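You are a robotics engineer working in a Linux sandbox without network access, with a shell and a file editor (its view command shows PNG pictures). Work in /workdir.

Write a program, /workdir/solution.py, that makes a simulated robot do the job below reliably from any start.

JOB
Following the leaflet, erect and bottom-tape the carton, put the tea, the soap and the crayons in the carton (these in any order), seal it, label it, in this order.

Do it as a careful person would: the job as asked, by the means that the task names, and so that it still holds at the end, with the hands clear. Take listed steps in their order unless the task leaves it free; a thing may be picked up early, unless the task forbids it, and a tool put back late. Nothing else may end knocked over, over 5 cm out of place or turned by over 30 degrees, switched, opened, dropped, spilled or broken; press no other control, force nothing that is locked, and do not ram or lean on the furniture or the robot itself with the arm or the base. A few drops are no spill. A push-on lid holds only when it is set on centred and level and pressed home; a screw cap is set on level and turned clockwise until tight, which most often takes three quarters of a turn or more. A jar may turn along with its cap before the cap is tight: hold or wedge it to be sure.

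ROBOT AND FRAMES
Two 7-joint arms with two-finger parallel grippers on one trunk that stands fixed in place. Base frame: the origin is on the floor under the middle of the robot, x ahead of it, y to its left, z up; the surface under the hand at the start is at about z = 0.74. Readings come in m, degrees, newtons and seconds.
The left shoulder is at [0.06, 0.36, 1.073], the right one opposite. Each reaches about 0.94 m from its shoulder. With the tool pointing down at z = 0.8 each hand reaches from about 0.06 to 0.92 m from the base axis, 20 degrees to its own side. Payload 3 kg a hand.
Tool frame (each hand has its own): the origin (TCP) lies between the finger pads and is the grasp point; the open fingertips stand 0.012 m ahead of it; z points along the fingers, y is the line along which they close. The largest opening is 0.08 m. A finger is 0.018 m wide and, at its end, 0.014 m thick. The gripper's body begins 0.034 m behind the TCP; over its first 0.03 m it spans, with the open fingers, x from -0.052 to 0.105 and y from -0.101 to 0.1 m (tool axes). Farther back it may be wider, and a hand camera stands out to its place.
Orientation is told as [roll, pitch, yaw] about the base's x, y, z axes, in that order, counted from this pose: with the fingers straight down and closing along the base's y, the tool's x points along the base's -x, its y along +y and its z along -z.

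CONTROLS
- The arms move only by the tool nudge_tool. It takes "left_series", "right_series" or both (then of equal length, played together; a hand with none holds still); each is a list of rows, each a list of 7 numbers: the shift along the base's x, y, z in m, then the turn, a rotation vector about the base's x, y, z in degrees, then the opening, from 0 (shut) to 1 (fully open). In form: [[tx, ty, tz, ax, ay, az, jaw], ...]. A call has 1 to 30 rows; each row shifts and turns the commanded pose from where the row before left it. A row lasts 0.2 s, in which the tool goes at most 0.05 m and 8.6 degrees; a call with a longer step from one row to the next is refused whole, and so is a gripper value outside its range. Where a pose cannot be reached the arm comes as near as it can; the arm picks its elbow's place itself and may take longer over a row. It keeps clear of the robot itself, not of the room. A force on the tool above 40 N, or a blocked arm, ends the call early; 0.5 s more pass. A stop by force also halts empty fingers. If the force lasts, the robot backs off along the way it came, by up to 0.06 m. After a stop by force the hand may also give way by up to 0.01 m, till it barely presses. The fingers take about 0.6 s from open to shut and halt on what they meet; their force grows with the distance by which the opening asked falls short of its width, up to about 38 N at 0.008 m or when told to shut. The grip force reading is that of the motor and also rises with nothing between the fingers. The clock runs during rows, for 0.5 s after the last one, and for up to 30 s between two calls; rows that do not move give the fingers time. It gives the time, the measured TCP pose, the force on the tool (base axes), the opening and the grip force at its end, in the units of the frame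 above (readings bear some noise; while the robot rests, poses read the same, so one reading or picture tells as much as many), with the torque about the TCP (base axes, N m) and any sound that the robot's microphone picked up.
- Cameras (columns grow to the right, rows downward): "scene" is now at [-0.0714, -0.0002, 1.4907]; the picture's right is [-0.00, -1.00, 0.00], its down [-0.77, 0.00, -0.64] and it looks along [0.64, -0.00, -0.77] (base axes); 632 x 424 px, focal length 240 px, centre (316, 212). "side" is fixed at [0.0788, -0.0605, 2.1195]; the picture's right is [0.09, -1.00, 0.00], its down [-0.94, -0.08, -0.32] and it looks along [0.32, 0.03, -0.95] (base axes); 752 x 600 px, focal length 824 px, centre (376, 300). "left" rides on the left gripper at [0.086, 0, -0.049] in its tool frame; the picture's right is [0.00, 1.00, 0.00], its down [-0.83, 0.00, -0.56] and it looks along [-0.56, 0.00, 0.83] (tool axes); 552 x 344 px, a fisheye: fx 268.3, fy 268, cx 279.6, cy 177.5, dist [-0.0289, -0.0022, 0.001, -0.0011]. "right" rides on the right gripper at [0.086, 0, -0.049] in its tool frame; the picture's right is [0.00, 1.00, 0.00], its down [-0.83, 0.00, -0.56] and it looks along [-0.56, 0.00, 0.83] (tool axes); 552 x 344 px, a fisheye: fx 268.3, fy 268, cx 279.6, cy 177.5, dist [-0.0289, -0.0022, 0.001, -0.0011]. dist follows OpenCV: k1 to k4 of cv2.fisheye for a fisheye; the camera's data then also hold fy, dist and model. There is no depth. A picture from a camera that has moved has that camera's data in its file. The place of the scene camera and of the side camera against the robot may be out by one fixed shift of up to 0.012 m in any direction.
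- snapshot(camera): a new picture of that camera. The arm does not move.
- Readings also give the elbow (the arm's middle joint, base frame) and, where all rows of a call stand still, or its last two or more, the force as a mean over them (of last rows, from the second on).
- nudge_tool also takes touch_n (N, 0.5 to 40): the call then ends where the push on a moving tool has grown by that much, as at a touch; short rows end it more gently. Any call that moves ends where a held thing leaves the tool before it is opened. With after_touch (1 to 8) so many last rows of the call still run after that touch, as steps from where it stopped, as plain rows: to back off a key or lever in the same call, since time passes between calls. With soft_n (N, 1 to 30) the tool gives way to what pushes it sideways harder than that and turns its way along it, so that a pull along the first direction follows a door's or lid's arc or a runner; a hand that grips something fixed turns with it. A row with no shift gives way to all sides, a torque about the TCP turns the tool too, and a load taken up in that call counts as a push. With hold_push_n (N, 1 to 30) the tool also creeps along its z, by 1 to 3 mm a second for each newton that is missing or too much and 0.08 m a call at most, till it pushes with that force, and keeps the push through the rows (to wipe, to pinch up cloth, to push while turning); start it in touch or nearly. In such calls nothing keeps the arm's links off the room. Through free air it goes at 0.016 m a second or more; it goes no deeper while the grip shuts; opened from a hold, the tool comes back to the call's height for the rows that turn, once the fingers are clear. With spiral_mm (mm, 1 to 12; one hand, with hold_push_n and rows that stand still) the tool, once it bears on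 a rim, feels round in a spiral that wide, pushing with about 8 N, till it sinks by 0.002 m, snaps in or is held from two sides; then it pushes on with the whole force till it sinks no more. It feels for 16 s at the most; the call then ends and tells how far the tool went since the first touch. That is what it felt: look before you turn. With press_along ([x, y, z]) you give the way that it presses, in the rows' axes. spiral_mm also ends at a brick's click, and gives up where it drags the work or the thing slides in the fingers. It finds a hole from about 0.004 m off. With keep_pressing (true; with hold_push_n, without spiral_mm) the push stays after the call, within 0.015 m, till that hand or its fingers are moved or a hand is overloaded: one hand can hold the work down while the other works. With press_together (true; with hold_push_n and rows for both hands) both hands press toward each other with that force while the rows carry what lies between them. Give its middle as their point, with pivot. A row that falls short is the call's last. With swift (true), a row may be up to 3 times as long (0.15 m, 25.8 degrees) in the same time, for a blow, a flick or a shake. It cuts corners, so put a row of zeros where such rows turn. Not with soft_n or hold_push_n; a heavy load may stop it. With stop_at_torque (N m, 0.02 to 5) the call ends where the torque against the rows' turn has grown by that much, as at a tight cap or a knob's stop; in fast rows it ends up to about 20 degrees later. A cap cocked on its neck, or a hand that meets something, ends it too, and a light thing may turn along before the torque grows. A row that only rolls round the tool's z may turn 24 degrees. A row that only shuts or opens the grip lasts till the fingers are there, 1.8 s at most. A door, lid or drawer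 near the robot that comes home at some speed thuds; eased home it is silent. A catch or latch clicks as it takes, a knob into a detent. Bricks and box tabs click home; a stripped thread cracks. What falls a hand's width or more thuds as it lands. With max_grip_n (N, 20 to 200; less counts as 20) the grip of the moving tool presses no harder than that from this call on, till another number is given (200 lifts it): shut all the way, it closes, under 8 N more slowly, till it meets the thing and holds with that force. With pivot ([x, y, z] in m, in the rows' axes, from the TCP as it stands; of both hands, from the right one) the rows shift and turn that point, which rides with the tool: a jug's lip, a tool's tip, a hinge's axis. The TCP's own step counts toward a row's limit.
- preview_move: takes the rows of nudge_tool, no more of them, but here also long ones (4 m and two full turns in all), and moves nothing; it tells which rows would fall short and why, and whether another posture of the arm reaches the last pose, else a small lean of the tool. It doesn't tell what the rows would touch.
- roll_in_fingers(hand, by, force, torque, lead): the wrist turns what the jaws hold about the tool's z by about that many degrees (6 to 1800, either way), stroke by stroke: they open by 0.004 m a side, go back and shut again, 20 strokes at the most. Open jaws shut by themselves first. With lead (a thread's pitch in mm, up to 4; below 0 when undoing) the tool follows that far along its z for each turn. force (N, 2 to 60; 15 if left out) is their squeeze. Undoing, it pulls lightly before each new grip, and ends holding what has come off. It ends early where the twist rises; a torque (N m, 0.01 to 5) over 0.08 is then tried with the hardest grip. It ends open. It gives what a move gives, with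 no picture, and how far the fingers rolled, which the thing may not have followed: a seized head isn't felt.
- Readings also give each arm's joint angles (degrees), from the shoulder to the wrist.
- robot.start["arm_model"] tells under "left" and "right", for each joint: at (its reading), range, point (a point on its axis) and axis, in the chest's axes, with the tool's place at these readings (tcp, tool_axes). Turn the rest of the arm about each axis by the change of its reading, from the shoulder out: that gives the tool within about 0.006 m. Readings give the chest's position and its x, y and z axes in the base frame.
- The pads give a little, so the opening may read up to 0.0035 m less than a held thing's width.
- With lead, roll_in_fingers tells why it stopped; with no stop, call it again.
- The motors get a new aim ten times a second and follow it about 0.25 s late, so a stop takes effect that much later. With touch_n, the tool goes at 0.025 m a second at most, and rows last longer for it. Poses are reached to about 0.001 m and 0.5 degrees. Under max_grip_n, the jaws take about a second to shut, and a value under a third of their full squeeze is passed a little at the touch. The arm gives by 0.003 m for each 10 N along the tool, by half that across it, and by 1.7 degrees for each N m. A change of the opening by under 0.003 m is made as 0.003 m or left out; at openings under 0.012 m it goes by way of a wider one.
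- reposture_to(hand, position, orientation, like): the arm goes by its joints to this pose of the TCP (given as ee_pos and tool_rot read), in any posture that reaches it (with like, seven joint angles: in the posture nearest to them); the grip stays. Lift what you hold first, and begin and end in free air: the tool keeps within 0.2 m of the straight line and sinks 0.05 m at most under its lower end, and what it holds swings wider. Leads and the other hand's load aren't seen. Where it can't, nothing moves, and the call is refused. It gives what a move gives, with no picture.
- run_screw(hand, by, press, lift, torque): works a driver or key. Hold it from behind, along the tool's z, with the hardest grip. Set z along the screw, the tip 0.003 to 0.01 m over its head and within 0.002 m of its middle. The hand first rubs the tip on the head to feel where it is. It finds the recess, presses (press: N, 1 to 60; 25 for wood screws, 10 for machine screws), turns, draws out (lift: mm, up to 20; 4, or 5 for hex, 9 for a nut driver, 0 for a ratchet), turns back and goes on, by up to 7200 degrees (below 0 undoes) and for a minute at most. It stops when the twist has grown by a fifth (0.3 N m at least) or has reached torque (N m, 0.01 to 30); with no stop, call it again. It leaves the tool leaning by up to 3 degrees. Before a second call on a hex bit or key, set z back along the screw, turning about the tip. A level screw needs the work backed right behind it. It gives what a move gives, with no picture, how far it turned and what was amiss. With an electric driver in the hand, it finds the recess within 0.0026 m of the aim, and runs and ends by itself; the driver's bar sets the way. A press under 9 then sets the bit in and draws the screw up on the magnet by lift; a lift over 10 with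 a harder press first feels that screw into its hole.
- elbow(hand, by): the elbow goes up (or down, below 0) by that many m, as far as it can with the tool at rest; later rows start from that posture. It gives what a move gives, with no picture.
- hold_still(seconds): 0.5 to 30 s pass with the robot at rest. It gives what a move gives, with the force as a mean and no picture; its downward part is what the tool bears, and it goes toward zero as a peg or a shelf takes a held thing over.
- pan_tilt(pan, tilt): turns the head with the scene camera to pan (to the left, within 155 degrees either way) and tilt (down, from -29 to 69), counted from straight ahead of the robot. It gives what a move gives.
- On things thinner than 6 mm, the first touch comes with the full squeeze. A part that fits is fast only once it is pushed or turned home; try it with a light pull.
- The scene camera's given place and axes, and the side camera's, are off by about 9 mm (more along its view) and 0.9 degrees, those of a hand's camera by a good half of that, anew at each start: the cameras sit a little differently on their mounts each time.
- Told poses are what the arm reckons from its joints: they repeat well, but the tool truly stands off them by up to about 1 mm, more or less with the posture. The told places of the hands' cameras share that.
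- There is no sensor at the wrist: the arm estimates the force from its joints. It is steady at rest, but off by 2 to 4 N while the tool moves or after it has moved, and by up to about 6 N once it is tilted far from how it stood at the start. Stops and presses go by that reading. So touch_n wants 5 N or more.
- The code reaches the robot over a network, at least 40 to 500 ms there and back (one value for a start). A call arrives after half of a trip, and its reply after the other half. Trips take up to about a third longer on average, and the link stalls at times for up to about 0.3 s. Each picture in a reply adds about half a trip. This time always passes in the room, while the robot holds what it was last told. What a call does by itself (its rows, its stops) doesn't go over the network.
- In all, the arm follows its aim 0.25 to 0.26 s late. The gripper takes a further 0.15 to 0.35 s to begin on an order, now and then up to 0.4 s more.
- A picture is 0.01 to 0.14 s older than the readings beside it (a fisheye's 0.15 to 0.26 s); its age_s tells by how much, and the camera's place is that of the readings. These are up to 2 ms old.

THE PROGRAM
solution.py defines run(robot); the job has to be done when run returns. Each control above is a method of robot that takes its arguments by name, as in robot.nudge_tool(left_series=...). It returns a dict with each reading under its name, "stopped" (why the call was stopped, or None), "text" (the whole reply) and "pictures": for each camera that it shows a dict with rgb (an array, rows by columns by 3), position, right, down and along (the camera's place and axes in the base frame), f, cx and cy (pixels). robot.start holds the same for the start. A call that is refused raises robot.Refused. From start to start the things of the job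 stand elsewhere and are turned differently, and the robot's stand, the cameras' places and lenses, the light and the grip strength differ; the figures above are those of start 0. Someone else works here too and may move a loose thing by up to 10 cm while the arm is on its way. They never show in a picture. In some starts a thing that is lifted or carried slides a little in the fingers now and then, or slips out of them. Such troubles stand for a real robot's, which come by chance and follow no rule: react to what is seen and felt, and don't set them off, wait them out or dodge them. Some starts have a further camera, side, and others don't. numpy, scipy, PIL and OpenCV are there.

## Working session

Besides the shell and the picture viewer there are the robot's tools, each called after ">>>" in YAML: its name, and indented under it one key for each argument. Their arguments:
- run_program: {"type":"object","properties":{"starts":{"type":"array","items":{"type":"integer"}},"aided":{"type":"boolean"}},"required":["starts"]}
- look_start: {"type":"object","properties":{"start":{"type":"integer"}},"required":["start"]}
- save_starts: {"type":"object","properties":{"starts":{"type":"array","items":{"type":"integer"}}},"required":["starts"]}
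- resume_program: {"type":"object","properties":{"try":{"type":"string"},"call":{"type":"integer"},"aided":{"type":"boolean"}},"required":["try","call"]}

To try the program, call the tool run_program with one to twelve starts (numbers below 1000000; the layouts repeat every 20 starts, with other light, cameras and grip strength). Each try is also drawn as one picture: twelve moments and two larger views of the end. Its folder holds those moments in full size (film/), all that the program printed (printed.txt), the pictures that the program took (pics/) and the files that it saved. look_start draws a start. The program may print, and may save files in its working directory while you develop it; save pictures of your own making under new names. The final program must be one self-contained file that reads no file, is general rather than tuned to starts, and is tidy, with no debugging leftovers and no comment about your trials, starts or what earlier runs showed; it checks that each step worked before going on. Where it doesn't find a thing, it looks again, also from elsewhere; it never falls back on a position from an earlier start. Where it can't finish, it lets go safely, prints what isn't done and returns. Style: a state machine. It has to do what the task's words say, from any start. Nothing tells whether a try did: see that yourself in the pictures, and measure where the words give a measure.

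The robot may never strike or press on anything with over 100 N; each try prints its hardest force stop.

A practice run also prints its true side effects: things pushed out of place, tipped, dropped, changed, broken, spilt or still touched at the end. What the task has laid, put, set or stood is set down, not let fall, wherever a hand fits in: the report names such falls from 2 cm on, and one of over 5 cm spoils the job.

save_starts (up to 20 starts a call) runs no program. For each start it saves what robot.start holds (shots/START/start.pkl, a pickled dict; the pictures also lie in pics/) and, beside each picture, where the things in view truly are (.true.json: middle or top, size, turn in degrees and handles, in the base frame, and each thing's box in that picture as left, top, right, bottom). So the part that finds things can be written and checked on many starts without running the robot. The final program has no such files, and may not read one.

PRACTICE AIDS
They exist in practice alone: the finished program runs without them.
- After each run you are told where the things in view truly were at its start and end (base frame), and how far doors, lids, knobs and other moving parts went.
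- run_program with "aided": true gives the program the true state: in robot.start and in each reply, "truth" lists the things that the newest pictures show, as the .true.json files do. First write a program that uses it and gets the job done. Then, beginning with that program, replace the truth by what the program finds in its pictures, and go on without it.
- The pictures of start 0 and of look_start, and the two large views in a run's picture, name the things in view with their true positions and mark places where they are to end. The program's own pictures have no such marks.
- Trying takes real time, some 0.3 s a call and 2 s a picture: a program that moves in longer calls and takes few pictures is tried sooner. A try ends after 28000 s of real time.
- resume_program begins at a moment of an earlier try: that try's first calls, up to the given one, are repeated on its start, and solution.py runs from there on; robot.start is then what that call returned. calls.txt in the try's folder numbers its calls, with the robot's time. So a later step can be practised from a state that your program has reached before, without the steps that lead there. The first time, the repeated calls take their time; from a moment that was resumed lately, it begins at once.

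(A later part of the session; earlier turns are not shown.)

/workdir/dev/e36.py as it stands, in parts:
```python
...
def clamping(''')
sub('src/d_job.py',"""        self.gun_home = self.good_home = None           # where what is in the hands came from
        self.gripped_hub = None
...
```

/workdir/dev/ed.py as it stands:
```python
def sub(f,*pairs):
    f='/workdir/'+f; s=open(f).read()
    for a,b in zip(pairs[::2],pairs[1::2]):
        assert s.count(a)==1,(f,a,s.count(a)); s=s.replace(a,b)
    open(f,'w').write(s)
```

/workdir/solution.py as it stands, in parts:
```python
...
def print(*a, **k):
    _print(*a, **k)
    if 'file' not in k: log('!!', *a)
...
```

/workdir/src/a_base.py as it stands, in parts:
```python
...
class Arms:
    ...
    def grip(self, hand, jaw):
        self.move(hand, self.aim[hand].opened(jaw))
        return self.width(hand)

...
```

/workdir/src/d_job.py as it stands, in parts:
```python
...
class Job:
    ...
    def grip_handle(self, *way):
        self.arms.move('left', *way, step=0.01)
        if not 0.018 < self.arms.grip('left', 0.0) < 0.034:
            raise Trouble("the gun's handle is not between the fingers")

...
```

>>> resume_program:
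  try: "087_start105"
  call: 757
  aided: true

```text
start 105: the program ran to its end; ended at 1648 s after 69 calls; force stops 1, the hardest at 40 N; side effects: none; picture: runs/092_start105/film.png
truly, at the start (base frame, m): tea middle [0.694, -0.08, 0.77], turned 84.0 degrees; carton inside top [0.527, 0.257, 0.813], turned -108.0 degrees; soap middle [0.446, -0.202, 0.757], turned -64.0 degrees; crayons middle [0.468, -0.385, 0.754], turned -136.0 degrees; return waybill middle [0.615, -0.24, 0.815], turned -90.0 degrees; carton left bottom flap middle [0.5, 0.298, 0.748], turned to 0.0 degrees (shut 90.0, open 0.0); carton left wall middle [0.579, 0.272, 0.748], turned to 2.0 degrees (shut 90.0, open 0.0); red tape gun middle [0.584, 0.454, 0.769], turned 10.0 degrees; carton front bottom flap middle [0.487, 0.27, 0.742], turned to 0.0 degrees (shut 90.0, open 0.0); carton left top flap middle [0.657, 0.246, 0.748], turned to 0.0 degrees (shut 90.0, open 0.0); carton front top flap middle [0.651, 0.216, 0.742], turned to 0.0 degrees (shut 90.0, open 0.0); label feeder middle [0.641, -0.24, 0.777], turned -90.0 degrees; carton back wall middle [0.525, 0.11, 0.751], turned to 178.0 degrees (shut 90.0, open 0.0); carton back bottom flap middle [0.443, 0.138, 0.751], turned to 0.0 degrees (shut 90.0, open 0.0); carton back top flap middle [0.607, 0.083, 0.751], turned to 0.0 degrees (shut 90.0, open 0.0); carton right bottom flap middle [0.437, 0.108, 0.744], turned to -0.0 degrees (shut 90.0, open 0.0)
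truly, at the end (base frame, m): carton middle [0.513, 0.101, 0.792], turned -4.0 degrees; return waybill middle [0.51, 0.064, 0.845], turned 86.0 degrees; red tape gun middle [0.504, 0.435, 0.789], turned -93.0 degrees; carton front top flap middle [0.51, 0.066, 0.843], turned to 90.2 degrees (shut 90.0, open 0.0); carton left top flap middle [0.445, 0.036, 0.839], turned to 89.9 degrees (shut 90.0, open 0.0); carton right top flap middle [0.577, 0.023, 0.839], turned to 89.9 degrees (shut 90.0, open 0.0); label feeder middle [0.641, -0.24, 0.777], turned -90.0 degrees; carton back top flap middle [0.511, -0.007, 0.843], turned to 90.2 degrees (shut 90.0, open 0.0)
truly, parts that move: carton left bottom flap turns from 90 (shut) to 0 (open) degrees: 0 at the start, 0 to 0 on the way, 0 at the end; carton left wall turns from 90 (shut) to 0 (open) degrees: 2 at the start, 2 to 87.4 on the way, 87.4 at the end; carton front bottom flap turns from 90 (shut) to 0 (open) degrees: 0 at the start, 0 to 90 on the way, 90 at the end; carton left top flap turns from 90 (shut) to 0 (open) degrees: 0 at the start, 0 to 90 on the way, 89.9 at the end; carton front top flap turns from 90 (shut) to 0 (open) degrees: 0 at the start, 0 to 90.3 on the way, 90.2 at the end; carton back wall turns from 90 (shut) to 0 (open) degrees: 178 at the start, 92.6 to 178 on the way, 92.6 at the end; carton back bottom flap turns from 90 (shut) to 0 (open) degrees: 0 at the start, 0 to 0 on the way, 0 at the end; carton back top flap turns from 90 (shut) to 0 (open) degrees: 0 at the start, 0 to 90.3 on the way, 90.2 at the end
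tip_gun: the gun's handle is not between the fingers
tip_gun: the gun's handle is not between the fingers
tip_gun: the gun's handle is not between the fingers
tip_gun: the gun's handle is not between the fingers
stopped at inspect
```

```bash
cd /workdir; Q=1 bash L 092_start105 0 2000 | grep -v snapshots | cut -c1-170 | head -70
```

```text
/workdir/runs/092_start105
== check_gun @757
   see gun  502 389 -90 on its back ERR 3.2 -48 0.4 (-0.08, 0.16, -904, False) (0.67, 0.41, 2445, False) (0.81, 0.48, 3704, True) (0.0, 0.0, 0, False) (0.15, 0.24, 284, F
== tip_gun @766
767 lead_gun+3 t1548 L F-1,0,0 w79.4 q-9,-5,7,123,-12,77,-62 
768 lead_gun+3 repos t1550 L F0,0,2 w79.4 q-17,-14,-1,134,0,59,-107 R F0,0,-1 w79.6 q2,-20,0,124,11,91,0 
769 lead_gun+3 t1552 L F0,1,1 w71.4 q-16,15,-1,143,1,20,-108 
770 grip_handle+1 t1554 L F1,1,2 w71.4 q-18,22,0,142,0,15,-107 
771 grip_handle+2 t1556 L F0,1,2 w34.2 q-18,22,0,142,0,15,-107 
!! tip_gun: the gun's handle is not between the fingers
== recover @771
772 withdraw+3 hold_ t1558 L F0,1,2 w34.2 q-18,22,0,142,0,15,-107 R F0,0,-1 w79.6 q2,-20,0,124,11,91,0 
773 withdraw+7 t1559 L F1,1,2 w50.2 q-18,22,0,142,0,15,-107 R F0,0,-1 w79.6 q2,-20,0,124,11,91,0 
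774 withdraw+8 t1560 L F0,0,0 w50.2 q-19,19,0,143,0,17,-107 R F0,0,-2 w79.6 q2,-20,0,121,11,93,0 
775 withdraw+9 t1562 L F0,1,1 w50.2 q-18,-14,0,134,0,59,-107 
776 withdraw+9 repos t1565 L F0,-1,-1 w50.2 q-27,-2,-3,103,5,101,-33 R F0,0,0 w79.6 q2,-20,0,121,11,93,0 
777 withdraw+9 t1566 L F0,0,-1 w80.0 q-27,-2,-3,103,5,102,-33 R F0,0,-1 w79.6 q2,-20,0,123,11,91,0 
== check_gun @777
   see gun  504 389 -90 on its back ERR 4.0 -48 1.0 (0.15, 0.23, 251, False) (0.61, 0.39, 2075, False) (0.87, 0.46, 3582, True) (-0.05, 0.34, 248, False)
== tip_gun @781
782 lead_gun+3 t1574 L F0,-1,0 w80.0 q-2,-5,0,123,-13,77,-62 
783 lead_gun+3 repos t1576 L F1,0,2 w80.0 q-18,-13,0,133,0,59,-108 R F0,1,-1 w79.6 q2,-20,0,123,11,91,0 
784 lead_gun+3 t1578 L F0,0,1 w72.0 q-18,15,0,143,0,20,-108 
785 grip_handle+1 t1580 L F0,0,2 w72.0 q-18,22,0,142,0,15,-108 
786 grip_handle+2 t1582 L F0,0,2 w34.4 q-18,22,0,142,0,15,-108 
!! tip_gun: the gun's handle is not between the fingers
== recover @786
787 withdraw+3 hold_ t1584 L F-1,0,3 w34.4 q-18,22,0,142,0,15,-108 R F0,1,-1 w79.6 q2,-20,0,123,11,91,0 
788 withdraw+7 t1585 L F0,0,2 w50.2 q-17,22,0,142,0,15,-108 R F0,1,0 w79.6 q2,-20,0,123,11,91,0 
789 withdraw+8 t1586 L F0,-1,1 w50.2 q-17,20,0,142,0,17,-108 R F0,0,-1 w79.6 q2,-19,0,121,11,93,0 
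790 withdraw+9 t1588 L F0,0,0 w50.2 q-17,-13,0,134,0,59,-107 
791 withdraw+9 repos t1591 L F2,-2,-1 w50.2 q-26,-1,-4,103,5,102,-33 R F1,1,0 w79.6 q2,-19,0,121,11,93,0 
792 withdraw+9 t1592 L F1,-2,-1 w80.0 q-26,-1,-4,103,5,102,-33 R F1,0,-1 w79.6 q2,-20,0,123,11,91,0 
== check_gun @792
   see gun  503 388 -92 on its back ERR 0.8 -48 -0.5 (0.15, 0.08, -200, False) (0.6, 0.42, 2200, False) (0.88, 0.48, 3670, True) (-0.07, 0.34, 108, False)
== tip_gun @796
797 lead_gun+3 t1600 L F0,0,1 w80.0 q-3,-4,0,122,-13,77,-62 
798 lead_gun+3 repos t1602 L F0,0,0 w80.0 q-15,-13,-1,133,0,59,-109 R F0,2,-1 w79.6 q2,-20,0,123,11,91,0 
799 lead_gun+3 t1604 L F0,0,0 w72.0 q-15,15,-2,143,1,20,-110 
800 grip_handle+1 t1606 L F1,-1,3 w72.0 q-16,22,-1,141,2,15,-111 
801 grip_handle+2 t1608 L F1,-1,2 w34.0 q-16,22,-1,141,2,15,-111 
!! tip_gun: the gun's handle is not between the fingers
== recover @801
802 withdraw+3 hold_ t1609 L F1,-1,2 w33.8 q-16,22,-1,142,1,15,-111 R F0,0,-1 w79.6 q2,-20,0,123,11,91,0 
803 withdraw+7 t1610 L F1,0,2 w50.0 q-16,22,-1,142,2,15,-110 R F0,0,-1 w79.6 q2,-20,0,123,11,91,0 
804 withdraw+8 t1612 L F1,0,1 w50.0 q-16,20,-1,142,1,17,-110 R F0,1,-2 w79.6 q2,-19,0,121,11,93,0 
805 withdraw+9 t1614 L F0,1,0 w50.0 q-15,-13,-2,133,0,59,-108 
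806 withdraw+9 repos t1616 L F1,-1,-1 w50.0 q-24,-2,-6,103,5,102,-33 R F-1,1,-2 w79.6 q2,-19,0,121,11,93,0 
807 withdraw+9 t1618 L F0,-1,-1 w80.0 q-24,-2,-6,103,5,102,-33 R F0,2,-2 w79.6 q2,-20,0,123,11,91,0 
== check_gun @807
   see gun  505 388 -92 on its back ERR 1.8 -48 0.5 (0.15, 0.08, -199, False) (0.71, 0.39, 2183, False) (0.88, 0.47, 3656, True) (-0.06, 0.34, 167, False)
== tip_gun @811
812 lead_gun+3 t1626 L F0,0,0 w80.0 q-9,-4,6,122,-13,77,-63 
813 lead_gun+3 repos t1628 L F0,-2,3 w80.0 q-16,-13,-1,133,0,59,-108 R F0,1,-1 w79.6 q2,-20,0,123,11,91,0 
814 lead_gun+3 t1630 L F0,1,1 w71.8 q-15,16,-1,142,1,21,-110 
815 grip_handle+1 t1632 L F1,0,2 w71.8 q-16,22,-1,141,1,16,-110 
816 grip_handle+2 t1634 L F1,0,2 w34.2 q-16,22,-1,141,1,15,-110 
!! tip_gun: the gun's handle is not between the fingers
== recover @816
817 withdraw+3 hold_ t1635 L F1,0,2 w34.2 q-16,22,-1,141,1,15,-110 R F0,2,0 w79.6 q2,-20,0,123,11,91,0 
818 withdraw+7 t1637 L F1,0,2 w50.2 q-16,22,-1,141,1,15,-110 R F0,2,0 w79.6 q2,-20,0,123,11,91,0 
819 withdraw+8 t1638 L F0,0,0 w50.2 q-16,20,-1,142,1,17,-110 R F-1,1,-1 w79.6 q2,-19,0,120,11,93,0 
820 withdraw+9 t1640 L F0,-1,0 w50.2 q-15,-13,-2,133,0,59,-108 
821 withdraw+9 repos t1642 L F0,0,0 w50.2 q-24,-1,-5,103,5,102,-33 R F0,2,0 w79.6 q2,-19,0,121,11,93,0 
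822 withdraw+9 t1644 L F0,0,0 w80.0 q-24,-1,-5,103,5,102,-33 R F0,0,-2 w79.6 q2,-20,0,123,11,91,0 
== check_gun @822
   see gun  505 387 -92 on its back ERR 1.3 -48 0.6 (0.12, 0.2, 105, False) (0.58, 0.43, 2206, False) (0.88, 0.47, 3634, True) (-0.23, 0.24, -1934, False)
== inspect @826
!! stopped at inspect
real 83 cpu 16
```

```bash
cd /workdir; python3 - <<'E'
import sys; sys.path.insert(0,'dev')
from ed import sub
sub('src/d_job.py', "self.arms.grip('left', 0.0) < 0.034", "self.arms.grip('left', 0.0) < 0.038")
E
./B resume=87_105@757 stop=inspect
```

```text
(no output)
```

>>> resume_program:
  try: "087_start105"
  call: 757
  aided: true

```text
start 105: the program ran to its end; ended at 1640 s after 57 calls; force stops 0; side effects: none; picture: runs/093_start105/film.png
truly, at the start (base frame, m): tea middle [0.694, -0.08, 0.77], turned 84.0 degrees; carton inside top [0.527, 0.257, 0.813], turned -108.0 degrees; soap middle [0.446, -0.202, 0.757], turned -64.0 degrees; crayons middle [0.468, -0.385, 0.754], turned -136.0 degrees; return waybill middle [0.615, -0.24, 0.815], turned -90.0 degrees; carton left bottom flap middle [0.5, 0.298, 0.748], turned to 0.0 degrees (shut 90.0, open 0.0); carton left wall middle [0.579, 0.272, 0.748], turned to 2.0 degrees (shut 90.0, open 0.0); red tape gun middle [0.584, 0.454, 0.769], turned 10.0 degrees; carton front bottom flap middle [0.487, 0.27, 0.742], turned to 0.0 degrees (shut 90.0, open 0.0); carton left top flap middle [0.657, 0.246, 0.748], turned to 0.0 degrees (shut 90.0, open 0.0); carton front top flap middle [0.651, 0.216, 0.742], turned to 0.0 degrees (shut 90.0, open 0.0); label feeder middle [0.641, -0.24, 0.777], turned -90.0 degrees; carton back wall middle [0.525, 0.11, 0.751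], turned to 178.0 degrees (shut 90.0, open 0.0); carton back bottom flap middle [0.443, 0.138, 0.751], turned to 0.0 degrees (shut 90.0, open 0.0); carton back top flap middle [0.607, 0.083, 0.751], turned to 0.0 degrees (shut 90.0, open 0.0); carton right bottom flap middle [0.437, 0.108, 0.744], turned to -0.0 degrees (shut 90.0, open 0.0)
truly, at the end (base frame, m): carton middle [0.513, 0.101, 0.792], turned -4.0 degrees; return waybill middle [0.51, 0.064, 0.845], turned 86.0 degrees; red tape gun middle [0.584, 0.458, 0.769], turned 10.0 degrees; carton front top flap middle [0.51, 0.066, 0.843], turned to 90.2 degrees (shut 90.0, open 0.0); label feeder middle [0.641, -0.24, 0.777], turned -90.0 degrees; carton back top flap middle [0.511, -0.007, 0.843], turned to 90.2 degrees (shut 90.0, open 0.0)
truly, parts that move: carton left bottom flap turns from 90 (shut) to 0 (open) degrees: 0 at the start, 0 to 0 on the way, 0 at the end; carton left wall turns from 90 (shut) to 0 (open) degrees: 2 at the start, 2 to 87.4 on the way, 87.4 at the end; carton front bottom flap turns from 90 (shut) to 0 (open) degrees: 0 at the start, 0 to 90 on the way, 90 at the end; carton left top flap turns from 90 (shut) to 0 (open) degrees: 0 at the start, 0 to 89.9 on the way, 89.9 at the end; carton front top flap turns from 90 (shut) to 0 (open) degrees: 0 at the start, 0 to 90.2 on the way, 90.2 at the end; carton back wall turns from 90 (shut) to 0 (open) degrees: 178 at the start, 178 to 178 on the way, 178 at the end; carton back bottom flap turns from 90 (shut) to 0 (open) degrees: 0 at the start, 0 to 0 on the way, 0 at the end; carton back top flap turns from 90 (shut) to 0 (open) degrees: 0 at the start, 0 to 90.2 on the way, 90.2 at the end
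stopped at inspect
```

```bash
cd /workdir; Q=1 bash L 093_start105 0 2000 | grep -v 'snapshots\|withdraw' | cut -c1-130 | head -70
```

```text
/workdir/runs/093_start105
== check_gun @757
   see gun  503 389 -90 on its back ERR 3.5 -48 0.4 (-0.06, 0.14, -950, False) (0.68, 0.41, 2430, False) (0.81, 0.47, 3595, True) 
== tip_gun @766
767 lead_gun+3 t1548 L F0,-1,1 w79.4 q-9,-5,7,123,-12,77,-62 
768 lead_gun+3 repos t1550 L F1,-2,1 w79.4 q-18,-14,0,134,0,59,-107 R F-1,1,-1 w79.6 q2,-20,0,124,11,91,0 
769 lead_gun+3 t1552 L F1,0,2 w71.4 q-17,15,0,143,0,20,-108 
770 grip_handle+1 t1554 L F-1,-1,2 w71.4 q-17,22,0,142,0,15,-108 
771 grip_handle+2 t1555 L F-1,-1,3 w34.2 q-17,22,0,142,0,15,-108 
772 lead_gun+5 t1559 L F-1,1,-1 w33.8 q-112,68,61,146,-139,31,-29 
773 lead_gun+6 t1560 L F0,0,1 w72.0 q-112,68,61,146,-139,30,-29 
== check_gun @773
   see gun  458 449 -115 hub up err 0.3 1.0 -0.9 (0.72, 0.59, 5836, True) (-0.01, 0.33, 501, False) (0.31, 0.12, -185, False) (0.2
== slide_gun @783
784 slide_gun+3 t1581 L F0,-1,0 w80.0 q-5,-1,-1,119,-17,84,-68 
785 slide_gun+3 repos t1585 L F0,0,1 w80.0 q-7,-28,1,147,0,61,-171 R F0,0,-1 w79.6 q2,-20,0,124,11,91,0 
786 slide_gun+3 t1587 L F0,-1,2 w39.9 q-5,3,0,158,0,18,-171 
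787 slide_gun+4 t1588 L F0,0,3 w39.9 q-6,8,0,157,0,14,-172 
788 slide_gun+4 t1589 L F-1,-1,2 w39.9 q-6,9,0,157,0,12,-172 
789 slide_gun+4 t1590 L F-1,-1,5 w39.9 q-5,10,0,157,0,12,-171 
790 slide_gun+4 t1592 L F-3,-1,10 w39.9 q-5,10,0,157,0,12,-171 
791 slide_gun+4 t1594 L F-3,-2,9 w39.9 q-11,29,0,120,0,29,-175 
792 slide_gun+4 t1596 L F-1,0,1 w39.9 q-12,23,1,121,0,35,-175 
== check_gun @792
   see gun  638 516 -115 hub up err 0.0 0.2 -0.6 (0.87, 0.4, 2760, True) (-0.68, 0.09, -2262, False) (0.34, 0.19, 407, False) (0.5
== turn_gun @802
803 lead_gun+3 t1618 L F-2,0,0 w80.0 q-11,48,0,44,-17,113,-67 
804 lead_gun+3 repos t1621 L F2,1,1 w80.0 q-22,15,1,98,0,66,-135 R F0,1,0 w79.6 q2,-20,0,124,11,91,0 
805 lead_gun+3 t1623 L F1,1,1 w43.9 q-21,36,0,107,0,36,-135 
806 grip_handle+1 t1624 L F-1,0,2 w43.9 q-21,41,0,106,0,32,-135 
807 grip_handle+2 t1626 L F-1,1,2 w21.9 q-21,41,0,106,0,32,-135 
808 lead_gun+5 t1631 L F2,0,1 w21.9 q18,26,-21,140,31,17,-21 
809 lead_gun+6 t1632 L F1,0,2 w43.9 q17,26,-20,141,32,16,-22 
== check_gun @809
   see gun  583 459 10 hub up err -0.6 0.6 -0.2 (0.88, 0.71, 7149, True) (0.19, 0.24, 376, False) (0.41, 0.54, 3281, False) (0.49,
== inspect @814
!! stopped at inspect
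real 85 cpu 17
```

```bash
cd /workdir; ./B resume=87_106@25 stop=lay_out; ls dev | head -100 | tr '\n' ' '
```

```text
F base0.py base1.py cam.py dry.py e1.py e10.py e11.py e12.py e13.py e14.py e15.py e16.py e17.py e18.py e19.py e2.py e20.py e21.py e22.py e23.py e24.py e25.py e26.py e27.py e28.py e29.py e3.py e30.py e31.py e32.py e33.py e34.py e35.py e36.py e4.py e5.py e6.py e7.py e8.py e9.py ed.py fake.py g1.py g2.py g3.py g4.py h_log.py h_truth.py k1.py k2.py k3.py kin.py lay.py mk.py mont.py mounts.pkl p1.py p2.py p3.py p4.py p5.py p6.py p7.py pr.py pv.py rec.py solution_087.py src_086 st.py truth.py v1.py v10.py v11.py v12.py v13.py v14.py v15.py v16.py v17.py v18.py v19.py v2.py v20.py v21.py v22.py v23.py v24.py v25.py v3.py v4.py v5.py v6.py v7.py v8.py v9.py vd.py w1.py w2.py w3.py 
```

>>> resume_program:
  try: "087_start106"
  call: 25
  aided: true

```text
start 106: the program ran to its end; ended at 60 s after 19 calls; force stops 0; side effects: none; picture: runs/094_start106/film.png
truly, at the start (base frame, m): tea middle [0.306, -0.112, 0.77], turned 101.0 degrees; carton inside top [0.393, 0.232, 0.813], turned -111.0 degrees; soap middle [0.299, -0.223, 0.757], turned -1.0 degrees; crayons middle [0.378, -0.338, 0.754], turned 12.0 degrees; return waybill middle [0.505, -0.139, 0.815], turned -93.0 degrees; carton left top flap middle [0.523, 0.213, 0.748], turned to 0.0 degrees (shut 90.0, open 0.0); carton left wall middle [0.446, 0.244, 0.748], turned to 2.0 degrees (shut 90.0, open 0.0); carton front top flap middle [0.515, 0.184, 0.742], turned to 0.0 degrees (shut 90.0, open 0.0); red tape gun middle [0.458, 0.442, 0.769], turned -1.0 degrees; carton left bottom flap middle [0.369, 0.274, 0.748], turned to 0.0 degrees (shut 90.0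, open 0.0); label feeder middle [0.532, -0.141, 0.777], turned -93.0 degrees; carton front bottom flap middle [0.354, 0.247, 0.742], turned to 0.0 degrees (shut 90.0, open 0.0); carton back top flap middle [0.464, 0.054, 0.751], turned to 0.0 degrees (shut 90.0, open 0.0); carton back wall middle [0.384, 0.085, 0.751], turned to 178.0 degrees (shut 90.0, open 0.0); leaflet middle [0.787, 0.084, 0.873], turned -93.0 degrees; carton right top flap middle [0.449, 0.027, 0.744], turned to -0.0 degrees (shut 90.0, open 0.0)
truly, at the end (base frame, m): tea middle [0.451, -0.271, 0.77], turned -150.0 degrees; carton inside top [0.393, 0.232, 0.813], turned -111.0 degrees; soap middle [0.299, -0.223, 0.757], turned -1.0 degrees; crayons middle [0.378, -0.338, 0.754], turned 12.0 degrees; return waybill middle [0.505, -0.139, 0.815], turned -93.0 degrees; label feeder middle [0.532, -0.141, 0.777], turned -93.0 degrees; carton right top flap middle [0.449, 0.027, 0.744], turned to -0.0 degrees (shut 90.0, open 0.0); carton back top flap middle [0.464, 0.054, 0.751], turned to 0.0 degrees (shut 90.0, open 0.0); carton right wall middle [0.373, 0.057, 0.744], turned to 2.0 degrees (shut 90.0, open 0.0); carton back wall middle [0.384, 0.085, 0.751], turned to 178.0 degrees (shut 90.0, open 0.0); red tape gun middle [0.458, 0.442, 0.769], turned -1.0 degrees; carton right bottom flap middle [0.296, 0.087, 0.744], turned to -0.0 degrees (shut 90.0, open 0.0); carton left top flap middle [0.523, 0.213, 0.748], turned to 0.0 degrees (shut 90.0, open 0.0); carton back bottom flap middle [0.303, 0.117, 0.751], turned to 0.0 degrees (shut 90.0, open 0.0); carton left wall middle [0.446, 0.244, 0.748], turned to 2.0 degrees (shut 90.0, open 0.0); leaflet middle [0.787, 0.084, 0.873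], turned -93.0 degrees
truly, parts that move: carton left top flap turns from 90 (shut) to 0 (open) degrees: 0 at the start, 0 to 0 on the way, 0 at the end; carton left wall turns from 90 (shut) to 0 (open) degrees: 2 at the start, 2 to 2 on the way, 2 at the end; carton front top flap turns from 90 (shut) to 0 (open) degrees: 0 at the start, 0 to 0 on the way, 0 at the end; carton left bottom flap turns from 90 (shut) to 0 (open) degrees: 0 at the start, 0 to 0 on the way, 0 at the end; carton front bottom flap turns from 90 (shut) to 0 (open) degrees: 0 at the start, 0 to 0 on the way, 0 at the end; carton back top flap turns from 90 (shut) to 0 (open) degrees: 0 at the start, 0 to 0 on the way, 0 at the end; carton back wall turns from 90 (shut) to 0 (open) degrees: 178 at the start, 178 to 178 on the way, 178 at the end; carton right top flap turns from 90 (shut) to 0 (open) degrees: -0 at the start, -0 to -0 on the way, -0 at the end
stopped at lay_out
```

```bash
cd /workdir; ./B final; python3 - <<'E'
import ast, re, collections
s=open('solution.py').read()
t=ast.parse(s)
names=set()
for n in ast.walk(t):
    if isinstance(n,(ast.FunctionDef,ast.ClassDef)): names.add(n.name)
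    if isinstance(n,ast.Name) and isinstance(n.ctx,ast.Store): names.add(n.id)
    if isinstance(n,ast.Attribute) and isinstance(n.ctx,ast.Store): names.add(n.attr)
    if isinstance(n,ast.alias): names.add((n.asname or n.name).split('.')[0])
c=collections.Counter(re.findall(r'\w+',s))
print([n for n in names if c[n]<2])
print(len(s.splitlines()), max(map(len,s.splitlines())))
E
python3 -m pyflakes solution.py 2>&1 | head; cp solution.py dev/solution_095.py; grep -n "open(\|dbg\|truth" solution.py; ls runs | tail -3
```

```text
['__call__', '__iter__']
1950 148
python3.13: No module named pyflakes
092_start105
093_start105
094_start106
```

>>> run_program:
  starts: [112,113,114,115,116,117,118,119,120,121,122,123]
  aided: false

```text
start 112: the program ran to its end; ended at 1222 s after 640 calls; force stops 0; side effects: none; picture: runs/095_start112/film.png
truly, at the start (base frame, m): tea middle [0.657, -0.116, 0.77], turned 36.0 degrees; carton inside top [0.545, 0.2, 0.813], turned -90.0 degrees; soap middle [0.569, -0.256, 0.757], turned 23.0 degrees; crayons middle [0.522, -0.099, 0.754], turned -78.0 degrees; return waybill middle [0.665, -0.24, 0.815], turned -90.0 degrees; carton left wall middle [0.59, 0.23, 0.748], turned to 2.0 degrees (shut 90.0, open 0.0); carton left top flap middle [0.672, 0.23, 0.748], turned to 0.0 degrees (shut 90.0, open 0.0); carton front top flap middle [0.676, 0.2, 0.742], turned to 0.0 degrees (shut 90.0, open 0.0); red tape gun middle [0.634, 0.454, 0.769], turned 10.0 degrees; carton left bottom flap middle [0.507, 0.23, 0.748], turned to 0.0 degrees (shut 90.0, open 0.0); label feeder middle [0.691, -0.24, 0.777], turned -90.0 degrees; carton front bottom flap middle [0.504, 0.2, 0.742], turned to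 0.0 degrees (shut 90.0, open 0.0); carton back wall middle [0.59, 0.06, 0.751], turned to 178.0 degrees (shut 90.0, open 0.0); carton back top flap middle [0.676, 0.06, 0.751], turned to 0.0 degrees (shut 90.0, open 0.0); carton right bottom flap middle [0.508, 0.03, 0.744], turned to -0.0 degrees (shut 90.0, open 0.0); carton right wall middle [0.59, 0.03, 0.744], turned to 2.0 degrees (shut 90.0, open 0.0)
truly, at the end (base frame, m): carton middle [0.545, 0.092, 0.792], turned 2.0 degrees; tea middle [0.497, 0.02, 0.777], turned 92.0 degrees; carton inside top [0.547, 0.02, 0.748], turned 2.0 degrees; soap middle [0.591, 0.024, 0.764], turned -88.0 degrees; crayons middle [0.592, 0.023, 0.795], turned -88.0 degrees; return waybill middle [0.548, 0.056, 0.845], turned 92.0 degrees
truly, parts that move: carton left wall turns from 90 (shut) to 0 (open) degrees: 2 at the start, 2 to 135 on the way, 87.2 at the end; carton left top flap turns from 90 (shut) to 0 (open) degrees: 0 at the start, -1.3 to 110.8 on the way, 89.9 at the end; carton front top flap turns from 90 (shut) to 0 (open) degrees: 0 at the start, -116.1 to 90.9 on the way, 90.2 at the end; carton left bottom flap turns from 90 (shut) to 0 (open) degrees: 0 at the start, 0 to 114.1 on the way, 89.7 at the end; carton front bottom flap turns from 90 (shut) to 0 (open) degrees: 0 at the start, -79.6 to 91 on the way, 90 at the end; carton back wall turns from 90 (shut) to 0 (open) degrees: 178 at the start, 45 to 178 on the way, 92.8 at the end; carton back top flap turns from 90 (shut) to 0 (open) degrees: 0 at the start, -116.1 to 90.3 on the way, 90.2 at the end; carton right bottom flap turns from 90 (shut) to 0 (open) degrees: -0 at the start, -0 to 107 on the way, 89.8 at the end
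The carton is packed, sealed and labelled.

start 113: the program ran to its end; ended at 1320 s after 663 calls; force stops 3, the hardest at 47 N; side effects: none; picture: runs/095_start113/film.png
truly, at the start (base frame, m): carton middle [0.638, 0.242, 0.742], turned 93.0 degrees; tea middle [0.61, 0.072, 0.77], turned -47.0 degrees; carton inside top [0.682, 0.245, 0.813], turned 93.0 degrees; soap middle [0.554, -0.193, 0.757], turned 145.0 degrees; crayons middle [0.536, -0.05, 0.754], turned 23.0 degrees; return waybill middle [0.664, -0.109, 0.815], turned -89.0 degrees; label feeder middle [0.691, -0.108, 0.777], turned -89.0 degrees; carton front top flap middle [0.552, 0.237, 0.742], turned to 0.0 degrees (shut 90.0, open 0.0); carton left top flap middle [0.557, 0.207, 0.748], turned to 0.0 degrees (shut 90.0, open 0.0); carton back top flap middle [0.543, 0.377, 0.751], turned to 0.0 degrees (shut 90.0, open 0.0); carton left wall middle [0.64, 0.212, 0.748], turned to 2.0 degrees (shut 90.0, open 0.0); carton back wall middle [0.63, 0.382, 0.751], turned to 178.0 degrees (shut 90.0, open 0.0); carton left bottom flap middle [0.722, 0.217, 0.748], turned to 0.0 degrees (shut 90.0, open 0.0); carton front bottom flap middle [0.724, 0.247, 0.742], turned to 0.0 degrees (shut 90.0, open 0.0); carton back bottom flap middle [0.716, 0.387, 0.751], turned to 0.0 degrees (shut 90.0, open 0.0); leaflet middle [0.906, 0.29, 0.873], turned -96.0 degrees
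truly, at the end (base frame, m): carton middle [0.525, 0.145, 0.792], turned -3.0 degrees; tea middle [0.471, 0.076, 0.777], turned 87.0 degrees; carton inside top [0.521, 0.073, 0.748], turned -3.0 degrees; soap middle [0.564, 0.072, 0.764], turned 87.0 degrees; crayons middle [0.564, 0.072, 0.795], turned -93.0 degrees; return waybill middle [0.514, 0.098, 0.845], turned 82.0 degrees; red tape gun middle [0.61, 0.591, 0.769], turned 11.0 degrees
truly, parts that move: carton front top flap turns from 90 (shut) to 0 (open) degrees: 0 at the start, -116.1 to 91 on the way, 90.1 at the end; carton left top flap turns from 90 (shut) to 0 (open) degrees: 0 at the start, -0.8 to 108.7 on the way, 89.8 at the end; carton back top flap turns from 90 (shut) to 0 (open) degrees: 0 at the start, -115.8 to 90.3 on the way, 90.1 at the end; carton left wall turns from 90 (shut) to 0 (open) degrees: 2 at the start, 2 to 135 on the way, 87.9 at the end; carton back wall turns from 90 (shut) to 0 (open) degrees: 178 at the start, 45 to 178 on the way, 92.1 at the end; carton left bottom flap turns from 90 (shut) to 0 (open) degrees: 0 at the start, 0 to 109 on the way, 89.7 at the end; carton front bottom flap turns from 90 (shut) to 0 (open) degrees: 0 at the start, -78.3 to 90.9 on the way, 90 at the end; carton back bottom flap turns from 90 (shut) to 0 (open) degrees: 0 at the start, -80.1 to 90.3 on the way, 90 at the end
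take_label: stopped in row 7 (right hand): the force on the tool passed its limit at 42 N (the readings are from after the stop); the commanded pose is now the measured one
take_label: stopped in row 7 (right hand): the force on the tool passed its limit at 47 N (the readings are from after the stop); the commanded pose is now the measured one
take_label: stopped in row 7 (right hand): the force on the tool passed its limit at 40 N (the readings are from after the stop); the commanded pose is now the measured one
The carton is packed, sealed and labelled.

start 114: the program ran to its end; ended at 1316 s after 655 calls; force stops 0; side effects: none; picture: runs/095_start114/film.png
truly, at the start (base frame, m): carton middle [0.456, 0.254, 0.742], turned -6.0 degrees; tea middle [0.515, -0.09, 0.77], turned 55.0 degrees; carton inside top [0.451, 0.209, 0.813], turned -6.0 degrees; soap middle [0.623, -0.059, 0.757], turned 162.0 degrees; crayons middle [0.444, -0.225, 0.754], turned -91.0 degrees; return waybill middle [0.59, -0.257, 0.815], turned -111.0 degrees; label feeder middle [0.615, -0.266, 0.777], turned -111.0 degrees; carton left top flap middle [0.434, 0.339, 0.748], turned to 0.0 degrees (shut 90.0, open 0.0); carton front top flap middle [0.464, 0.34, 0.742], turned to 0.0 degrees (shut 90.0, open 0.0); carton left wall middle [0.426, 0.257, 0.748], turned to 2.0 degrees (shut 90.0, open 0.0); carton back top flap middle [0.603, 0.326, 0.751], turned to 0.0 degrees (shut 90.0, open 0.0); carton back wall middle [0.595, 0.24, 0.751], turned to 178.0 degrees (shut 90.0, open 0.0); carton left bottom flap middle [0.418, 0.175, 0.748], turned to 0.0 degrees (shut 90.0, open 0.0); carton front bottom flap middle [0.447, 0.168, 0.742], turned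 to 0.0 degrees (shut 90.0, open 0.0); red tape gun middle [0.597, 0.472, 0.769], turned -10.0 degrees; carton back bottom flap middle [0.587, 0.154, 0.751], turned to 0.0 degrees (shut 90.0, open 0.0)
truly, at the end (base frame, m): carton middle [0.479, 0.11, 0.792], turned -10.0 degrees; tea middle [0.418, 0.049, 0.777], turned -100.0 degrees; carton inside top [0.467, 0.039, 0.748], turned -10.0 degrees; soap middle [0.51, 0.033, 0.764], turned 80.0 degrees; crayons middle [0.513, 0.033, 0.795], turned -99.0 degrees; return waybill middle [0.473, 0.072, 0.845], turned 80.0 degrees; label feeder middle [0.615, -0.266, 0.777], turned -111.0 degrees; red tape gun middle [0.601, 0.477, 0.769], turned -3.0 degrees
truly, parts that move: carton left top flap turns from 90 (shut) to 0 (open) degrees: 0 at the start, -0.9 to 110.5 on the way, 89.9 at the end; carton front top flap turns from 90 (shut) to 0 (open) degrees: 0 at the start, -115.4 to 90.9 on the way, 90.2 at the end; carton left wall turns from 90 (shut) to 0 (open) degrees: 2 at the start, 2 to 135 on the way, 87.2 at the end; carton back top flap turns from 90 (shut) to 0 (open) degrees: 0 at the start, -116.8 to 90.3 on the way, 90.2 at the end; carton back wall turns from 90 (shut) to 0 (open) degrees: 178 at the start, 45 to 178 on the way, 92.8 at the end; carton left bottom flap turns from 90 (shut) to 0 (open) degrees: 0 at the start, 0 to 113.7 on the way, 89.7 at the end; carton front bottom flap turns from 90 (shut) to 0 (open) degrees: 0 at the start, -78.6 to 91 on the way, 90 at the end; carton back bottom flap turns from 90 (shut) to 0 (open) degrees: 0 at the start, -80.1 to 90.3 on the way, 90 at the end
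pack: someone has moved the tea
The carton is packed, sealed and labelled.

start 115: the program ran to its end; ended at 1210 s after 608 calls; force stops 0; side effects: none; picture: runs/095_start115/film.png
truly, at the start (base frame, m): tea middle [0.499, -0.058, 0.77], turned 86.0 degrees; carton inside top [0.496, 0.282, 0.813], turned -141.0 degrees; soap middle [0.364, -0.069, 0.757], turned -91.0 degrees; crayons middle [0.354, -0.272, 0.754], turned -43.0 degrees; return waybill middle [0.583, -0.201, 0.815], turned -72.0 degrees; label feeder middle [0.608, -0.193, 0.777], turned -72.0 degrees; carton left bottom flap middle [0.496, 0.33, 0.748], turned to 0.0 degrees (shut 90.0, open 0.0); carton left wall middle [0.548, 0.266, 0.748], turned to 2.0 degrees (shut 90.0, open 0.0); carton front bottom flap middle [0.47, 0.314, 0.742], turned to 0.0 degrees (shut 90.0, open 0.0); carton left top flap middle [0.6, 0.202, 0.748], turned to 0.0 degrees (shut 90.0, open 0.0); carton front top flap middle [0.579, 0.18, 0.742], turned to 0.0 degrees (shut 90.0, open 0.0); carton back wall middle [0.416, 0.159, 0.751], turned to 178.0 degrees (shut 90.0, open 0.0); carton back bottom flap middle [0.361, 0.226, 0.751], turned to 0.0 degrees (shut 90.0, open 0.0); red tape gun middle [0.497, 0.483, 0.769], turned 12.0 degrees; carton back top flap middle [0.47, 0.092, 0.751], turned to 0.0 degrees (shut 90.0, open 0.0); leaflet middle [0.808, 0.236, 0.873], turned -83.0 degrees
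truly, at the end (base frame, m): carton middle [0.466, 0.079, 0.792], turned -14.0 degrees; tea middle [0.4, 0.024, 0.777], turned -105.0 degrees; carton inside top [0.448, 0.01, 0.748], turned -14.0 degrees; soap middle [0.487, 0.0, 0.764], turned -104.0 degrees; crayons middle [0.491, 0.0, 0.795], turned -105.0 degrees; return waybill middle [0.457, 0.045, 0.845], turned 75.0 degrees; red tape gun middle [0.503, 0.486, 0.769], turned 11.0 degrees; carton back top flap middle [0.445, -0.027, 0.843], turned to 90.2 degrees (shut 90.0, open 0.0); label feeder middle [0.608, -0.193, 0.777], turned -72.0 degrees
truly, parts that move: carton left bottom flap turns from 90 (shut) to 0 (open) degrees: 0 at the start, 0 to 111.7 on the way, 89.7 at the end; carton left wall turns from 90 (shut) to 0 (open) degrees: 2 at the start, 2 to 135 on the way, 87.5 at the end; carton front bottom flap turns from 90 (shut) to 0 (open) degrees: 0 at the start, -79.1 to 91 on the way, 90 at the end; carton left top flap turns from 90 (shut) to 0 (open) degrees: 0 at the start, -1.2 to 110.1 on the way, 89.9 at the end; carton front top flap turns from 90 (shut) to 0 (open) degrees: 0 at the start, -116.1 to 90.9 on the way, 90.2 at the end; carton back wall turns from 90 (shut) to 0 (open) degrees: 178 at the start, 45 to 178 on the way, 92.5 at the end; carton back bottom flap turns from 90 (shut) to 0 (open) degrees: 0 at the start, -80.4 to 90.3 on the way, 90 at the end; carton back top flap turns from 90 (shut) to 0 (open) degrees: 0 at the start, -116.4 to 90.3 on the way, 90.2 at the end
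make_room: someone has moved the soap
The carton is packed, sealed and labelled.

start 116: the program ran to its end; ended at 1343 s after 649 calls; force stops 0; side effects: none; picture: runs/095_start116/film.png
truly, at the start (base frame, m): carton middle [0.507, 0.292, 0.742], turned -4.0 degrees; tea middle [0.621, -0.004, 0.77], turned 48.0 degrees; carton inside top [0.503, 0.248, 0.813], turned -4.0 degrees; soap middle [0.419, 0.041, 0.757], turned -17.0 degrees; crayons middle [0.443, -0.099, 0.754], turned -70.0 degrees; return waybill middle [0.504, -0.304, 0.815], turned -114.0 degrees; carton back top flap middle [0.652, 0.368, 0.751], turned to 0.0 degrees (shut 90.0, open 0.0); red tape gun middle [0.601, 0.482, 0.769], turned 7.0 degrees; carton back wall middle [0.646, 0.282, 0.751], turned to 178.0 degrees (shut 90.0, open 0.0); carton front top flap middle [0.513, 0.378, 0.742], turned to 0.0 degrees (shut 90.0, open 0.0); carton left top flap middle [0.483, 0.377, 0.748], turned to 0.0 degrees (shut 90.0, open 0.0); carton left wall middle [0.477, 0.294, 0.748], turned to 2.0 degrees (shut 90.0, open 0.0); carton back bottom flap middle [0.64, 0.196, 0.751], turned to 0.0 degrees (shut 90.0, open 0.0); carton front bottom flap middle [0.5, 0.206, 0.742], turned to 0.0 degrees (shut 90.0, open 0.0); carton left bottom flap middle [0.471, 0.212, 0.748], turned to 0.0 degrees (shut 90.0, open 0.0); label feeder middle [0.528, -0.315, 0.777], turned -114.0 degrees
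truly, at the end (base frame, m): carton middle [0.511, 0.1, 0.792], turned 6.0 degrees; tea middle [0.469, 0.024, 0.777], turned 95.0 degrees; carton inside top [0.519, 0.029, 0.748], turned 6.0 degrees; soap middle [0.56, 0.035, 0.764], turned -84.0 degrees; crayons middle [0.565, 0.035, 0.795], turned -84.0 degrees; return waybill middle [0.514, 0.065, 0.845], turned 96.0 degrees; label feeder middle [0.528, -0.315, 0.777], turned -114.0 degrees; red tape gun middle [0.603, 0.485, 0.769], turned 7.0 degrees
truly, parts that move: carton back top flap turns from 90 (shut) to 0 (open) degrees: 0 at the start, -116.8 to 90.3 on the way, 90.2 at the end; carton back wall turns from 90 (shut) to 0 (open) degrees: 178 at the start, 45 to 178 on the way, 92.4 at the end; carton front top flap turns from 90 (shut) to 0 (open) degrees: 0 at the start, -115.3 to 90.9 on the way, 90.2 at the end; carton left top flap turns from 90 (shut) to 0 (open) degrees: 0 at the start, -0.9 to 109.6 on the way, 89.9 at the end; carton left wall turns from 90 (shut) to 0 (open) degrees: 2 at the start, 2 to 135 on the way, 87.6 at the end; carton back bottom flap turns from 90 (shut) to 0 (open) degrees: 0 at the start, -79 to 90.3 on the way, 90 at the end; carton front bottom flap turns from 90 (shut) to 0 (open) degrees: 0 at the start, -78.7 to 90.9 on the way, 90 at the end; carton left bottom flap turns from 90 (shut) to 0 (open) degrees: 0 at the start, 0 to 109.5 on the way, 89.7 at the end
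return_gun: stopped (left hand): the held thing left the tool; the commanded pose is now the measured one
The carton is packed, sealed and labelled.

start 117: the program ran to its end; ended at 1192 s after 610 calls; force stops 0; side effects: none; picture: runs/095_start117/film.png
truly, at the start (base frame, m): carton middle [0.388, 0.231, 0.742], turned -99.0 degrees; tea middle [0.497, -0.058, 0.77], turned 77.0 degrees; carton inside top [0.344, 0.238, 0.813], turned -99.0 degrees; soap middle [0.341, -0.126, 0.757], turned 133.0 degrees; crayons middle [0.335, -0.311, 0.754], turned -4.0 degrees; return waybill middle [0.507, -0.213, 0.815], turned -102.0 degrees; label feeder middle [0.533, -0.219, 0.777], turned -102.0 degrees; leaflet middle [0.722, 0.163, 0.873], turned -96.0 degrees; carton left top flap middle [0.474, 0.248, 0.748], turned to 0.0 degrees (shut 90.0, open 0.0); carton right top flap middle [0.444, 0.051, 0.744], turned to -0.0 degrees (shut 90.0, open 0.0); carton front top flap middle [0.474, 0.218, 0.742], turned to 0.0 degrees (shut 90.0, open 0.0); carton back top flap middle [0.452, 0.08, 0.751], turned to 0.0 degrees (shut 90.0, open 0.0); red tape gun middle [0.451, 0.509, 0.769], turned 3.0 degrees; carton left wall middle [0.393, 0.261, 0.748], turned to 2.0 degrees (shut 90.0, open 0.0); carton right wall middle [0.363, 0.063, 0.744], turned to 2.0 degrees (shut 90.0, open 0.0); carton back wall middle [0.367, 0.093, 0.751], turned to 178.0 degrees (shut 90.0, open 0.0)
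truly, at the end (base frame, m): carton middle [0.385, 0.131, 0.792], turned 1.0 degrees; tea middle [0.338, 0.061, 0.777], turned -88.0 degrees; carton inside top [0.387, 0.059, 0.748], turned 1.0 degrees; soap middle [0.429, 0.063, 0.764], turned 92.0 degrees; crayons middle [0.431, 0.062, 0.795], turned -89.0 degrees; return waybill middle [0.388, 0.093, 0.845], turned 91.0 degrees; red tape gun middle [0.452, 0.514, 0.769], turned 2.0 degrees; label feeder middle [0.533, -0.219, 0.777], turned -102.0 degrees
truly, parts that move: carton left top flap turns from 90 (shut) to 0 (open) degrees: 0 at the start, -0.7 to 110.9 on the way, 89.9 at the end; carton right top flap turns from 90 (shut) to 0 (open) degrees: -0 at the start, -0 to 108.2 on the way, 89.9 at the end; carton front top flap turns from 90 (shut) to 0 (open) degrees: 0 at the start, -115.3 to 90.9 on the way, 90.2 at the end; carton back top flap turns from 90 (shut) to 0 (open) degrees: 0 at the start, -118.2 to 90.4 on the way, 90.2 at the end; carton left wall turns from 90 (shut) to 0 (open) degrees: 2 at the start, 2 to 135 on the way, 87.2 at the end; carton right wall turns from 90 (shut) to 0 (open) degrees: 2 at the start, 2 to 135 on the way, 87.2 at the end; carton back wall turns from 90 (shut) to 0 (open) degrees: 178 at the start, 45 to 178 on the way, 92.8 at the end; carton left bottom flap turns from 90 (shut) to 0 (open) degrees: 0 at the start, 0 to 115.4 on the way, 89.7 at the end
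The carton is packed, sealed and labelled.

start 118: the program ran to its end; ended at 1137 s after 579 calls; force stops 0; side effects: none; picture: runs/095_start118/film.png
truly, at the start (base frame, m): tea middle [0.591, -0.108, 0.77], turned 54.0 degrees; carton inside top [0.395, 0.192, 0.813], turned -96.0 degrees; soap middle [0.438, -0.129, 0.757], turned -141.0 degrees; crayons middle [0.484, -0.317, 0.754], turned -113.0 degrees; return waybill middle [0.632, -0.262, 0.815], turned -59.0 degrees; label feeder middle [0.655, -0.248, 0.777], turned -59.0 degrees; carton left wall middle [0.442, 0.217, 0.748], turned to 2.0 degrees (shut 90.0, open 0.0); carton left top flap middle [0.524, 0.208, 0.748], turned to 0.0 degrees (shut 90.0, open 0.0); carton right top flap middle [0.502, 0.009, 0.744], turned to -0.0 degrees (shut 90.0, open 0.0); carton right wall middle [0.42, 0.018, 0.744], turned to 2.0 degrees (shut 90.0, open 0.0); carton front top flap middle [0.525, 0.178, 0.742], turned to 0.0 degrees (shut 90.0, open 0.0); carton back top flap middle [0.509, 0.039, 0.751], turned to 0.0 degrees (shut 90.0, open 0.0); carton left bottom flap middle [0.36, 0.226, 0.748], turned to 0.0 degrees (shut 90.0, open 0.0); carton back wall middle [0.424, 0.048, 0.751], turned to 178.0 degrees (shut 90.0, open 0.0); carton front bottom flap middle [0.353, 0.197, 0.742], turned to 0.0 degrees (shut 90.0, open 0.0); red tape gun middle [0.537, 0.446, 0.769], turned 16.0 degrees
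truly, at the end (base frame, m): carton middle [0.443, 0.006, 0.792], turned 1.0 degrees; tea middle [0.396, -0.066, 0.777], turned -89.0 degrees; carton inside top [0.445, -0.065, 0.748], turned 1.0 degrees; soap middle [0.492, -0.063, 0.764], turned 92.0 degrees; crayons middle [0.49, -0.064, 0.795], turned -89.0 degrees; return waybill middle [0.443, -0.034, 0.845], turned 90.0 degrees; carton back top flap middle [0.452, -0.101, 0.843], turned to 90.2 degrees (shut 90.0, open 0.0); carton right top flap middle [0.514, -0.065, 0.839], turned to 89.9 degrees (shut 90.0, open 0.0); carton back wall middle [0.453, -0.137, 0.792], turned to 92.8 degrees (shut 90.0, open 0.0); carton left top flap middle [0.382, -0.065, 0.839], turned to 89.9 degrees (shut 90.0, open 0.0); red tape gun middle [0.541, 0.45, 0.769], turned 16.0 degrees; carton front top flap middle [0.444, -0.029, 0.843], turned to 90.2 degrees (shut 90.0, open 0.0)
truly, parts that move: carton left wall turns from 90 (shut) to 0 (open) degrees: 2 at the start, 2 to 135 on the way, 87.2 at the end; carton left top flap turns from 90 (shut) to 0 (open) degrees: 0 at the start, -0.8 to 110.9 on the way, 89.9 at the end; carton right top flap turns from 90 (shut) to 0 (open) degrees: -0 at the start, -0 to 106.5 on the way, 89.9 at the end; carton right wall turns from 90 (shut) to 0 (open) degrees: 2 at the start, 2 to 135 on the way, 87.2 at the end; carton front top flap turns from 90 (shut) to 0 (open) degrees: 0 at the start, -116.3 to 90.9 on the way, 90.2 at the end; carton back top flap turns from 90 (shut) to 0 (open) degrees: 0 at the start, -116.7 to 90.3 on the way, 90.2 at the end; carton left bottom flap turns from 90 (shut) to 0 (open) degrees: 0 at the start, 0 to 110.5 on the way, 89.7 at the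 end; carton back wall turns from 90 (shut) to 0 (open) degrees: 178 at the start, 45 to 178 on the way, 92.8 at the end
The carton is packed, sealed and labelled.

start 119: the program ran to its end; ended at 1279 s after 601 calls; force stops 1, the hardest at 40 N; side effects: none; picture: runs/095_start119/film.png
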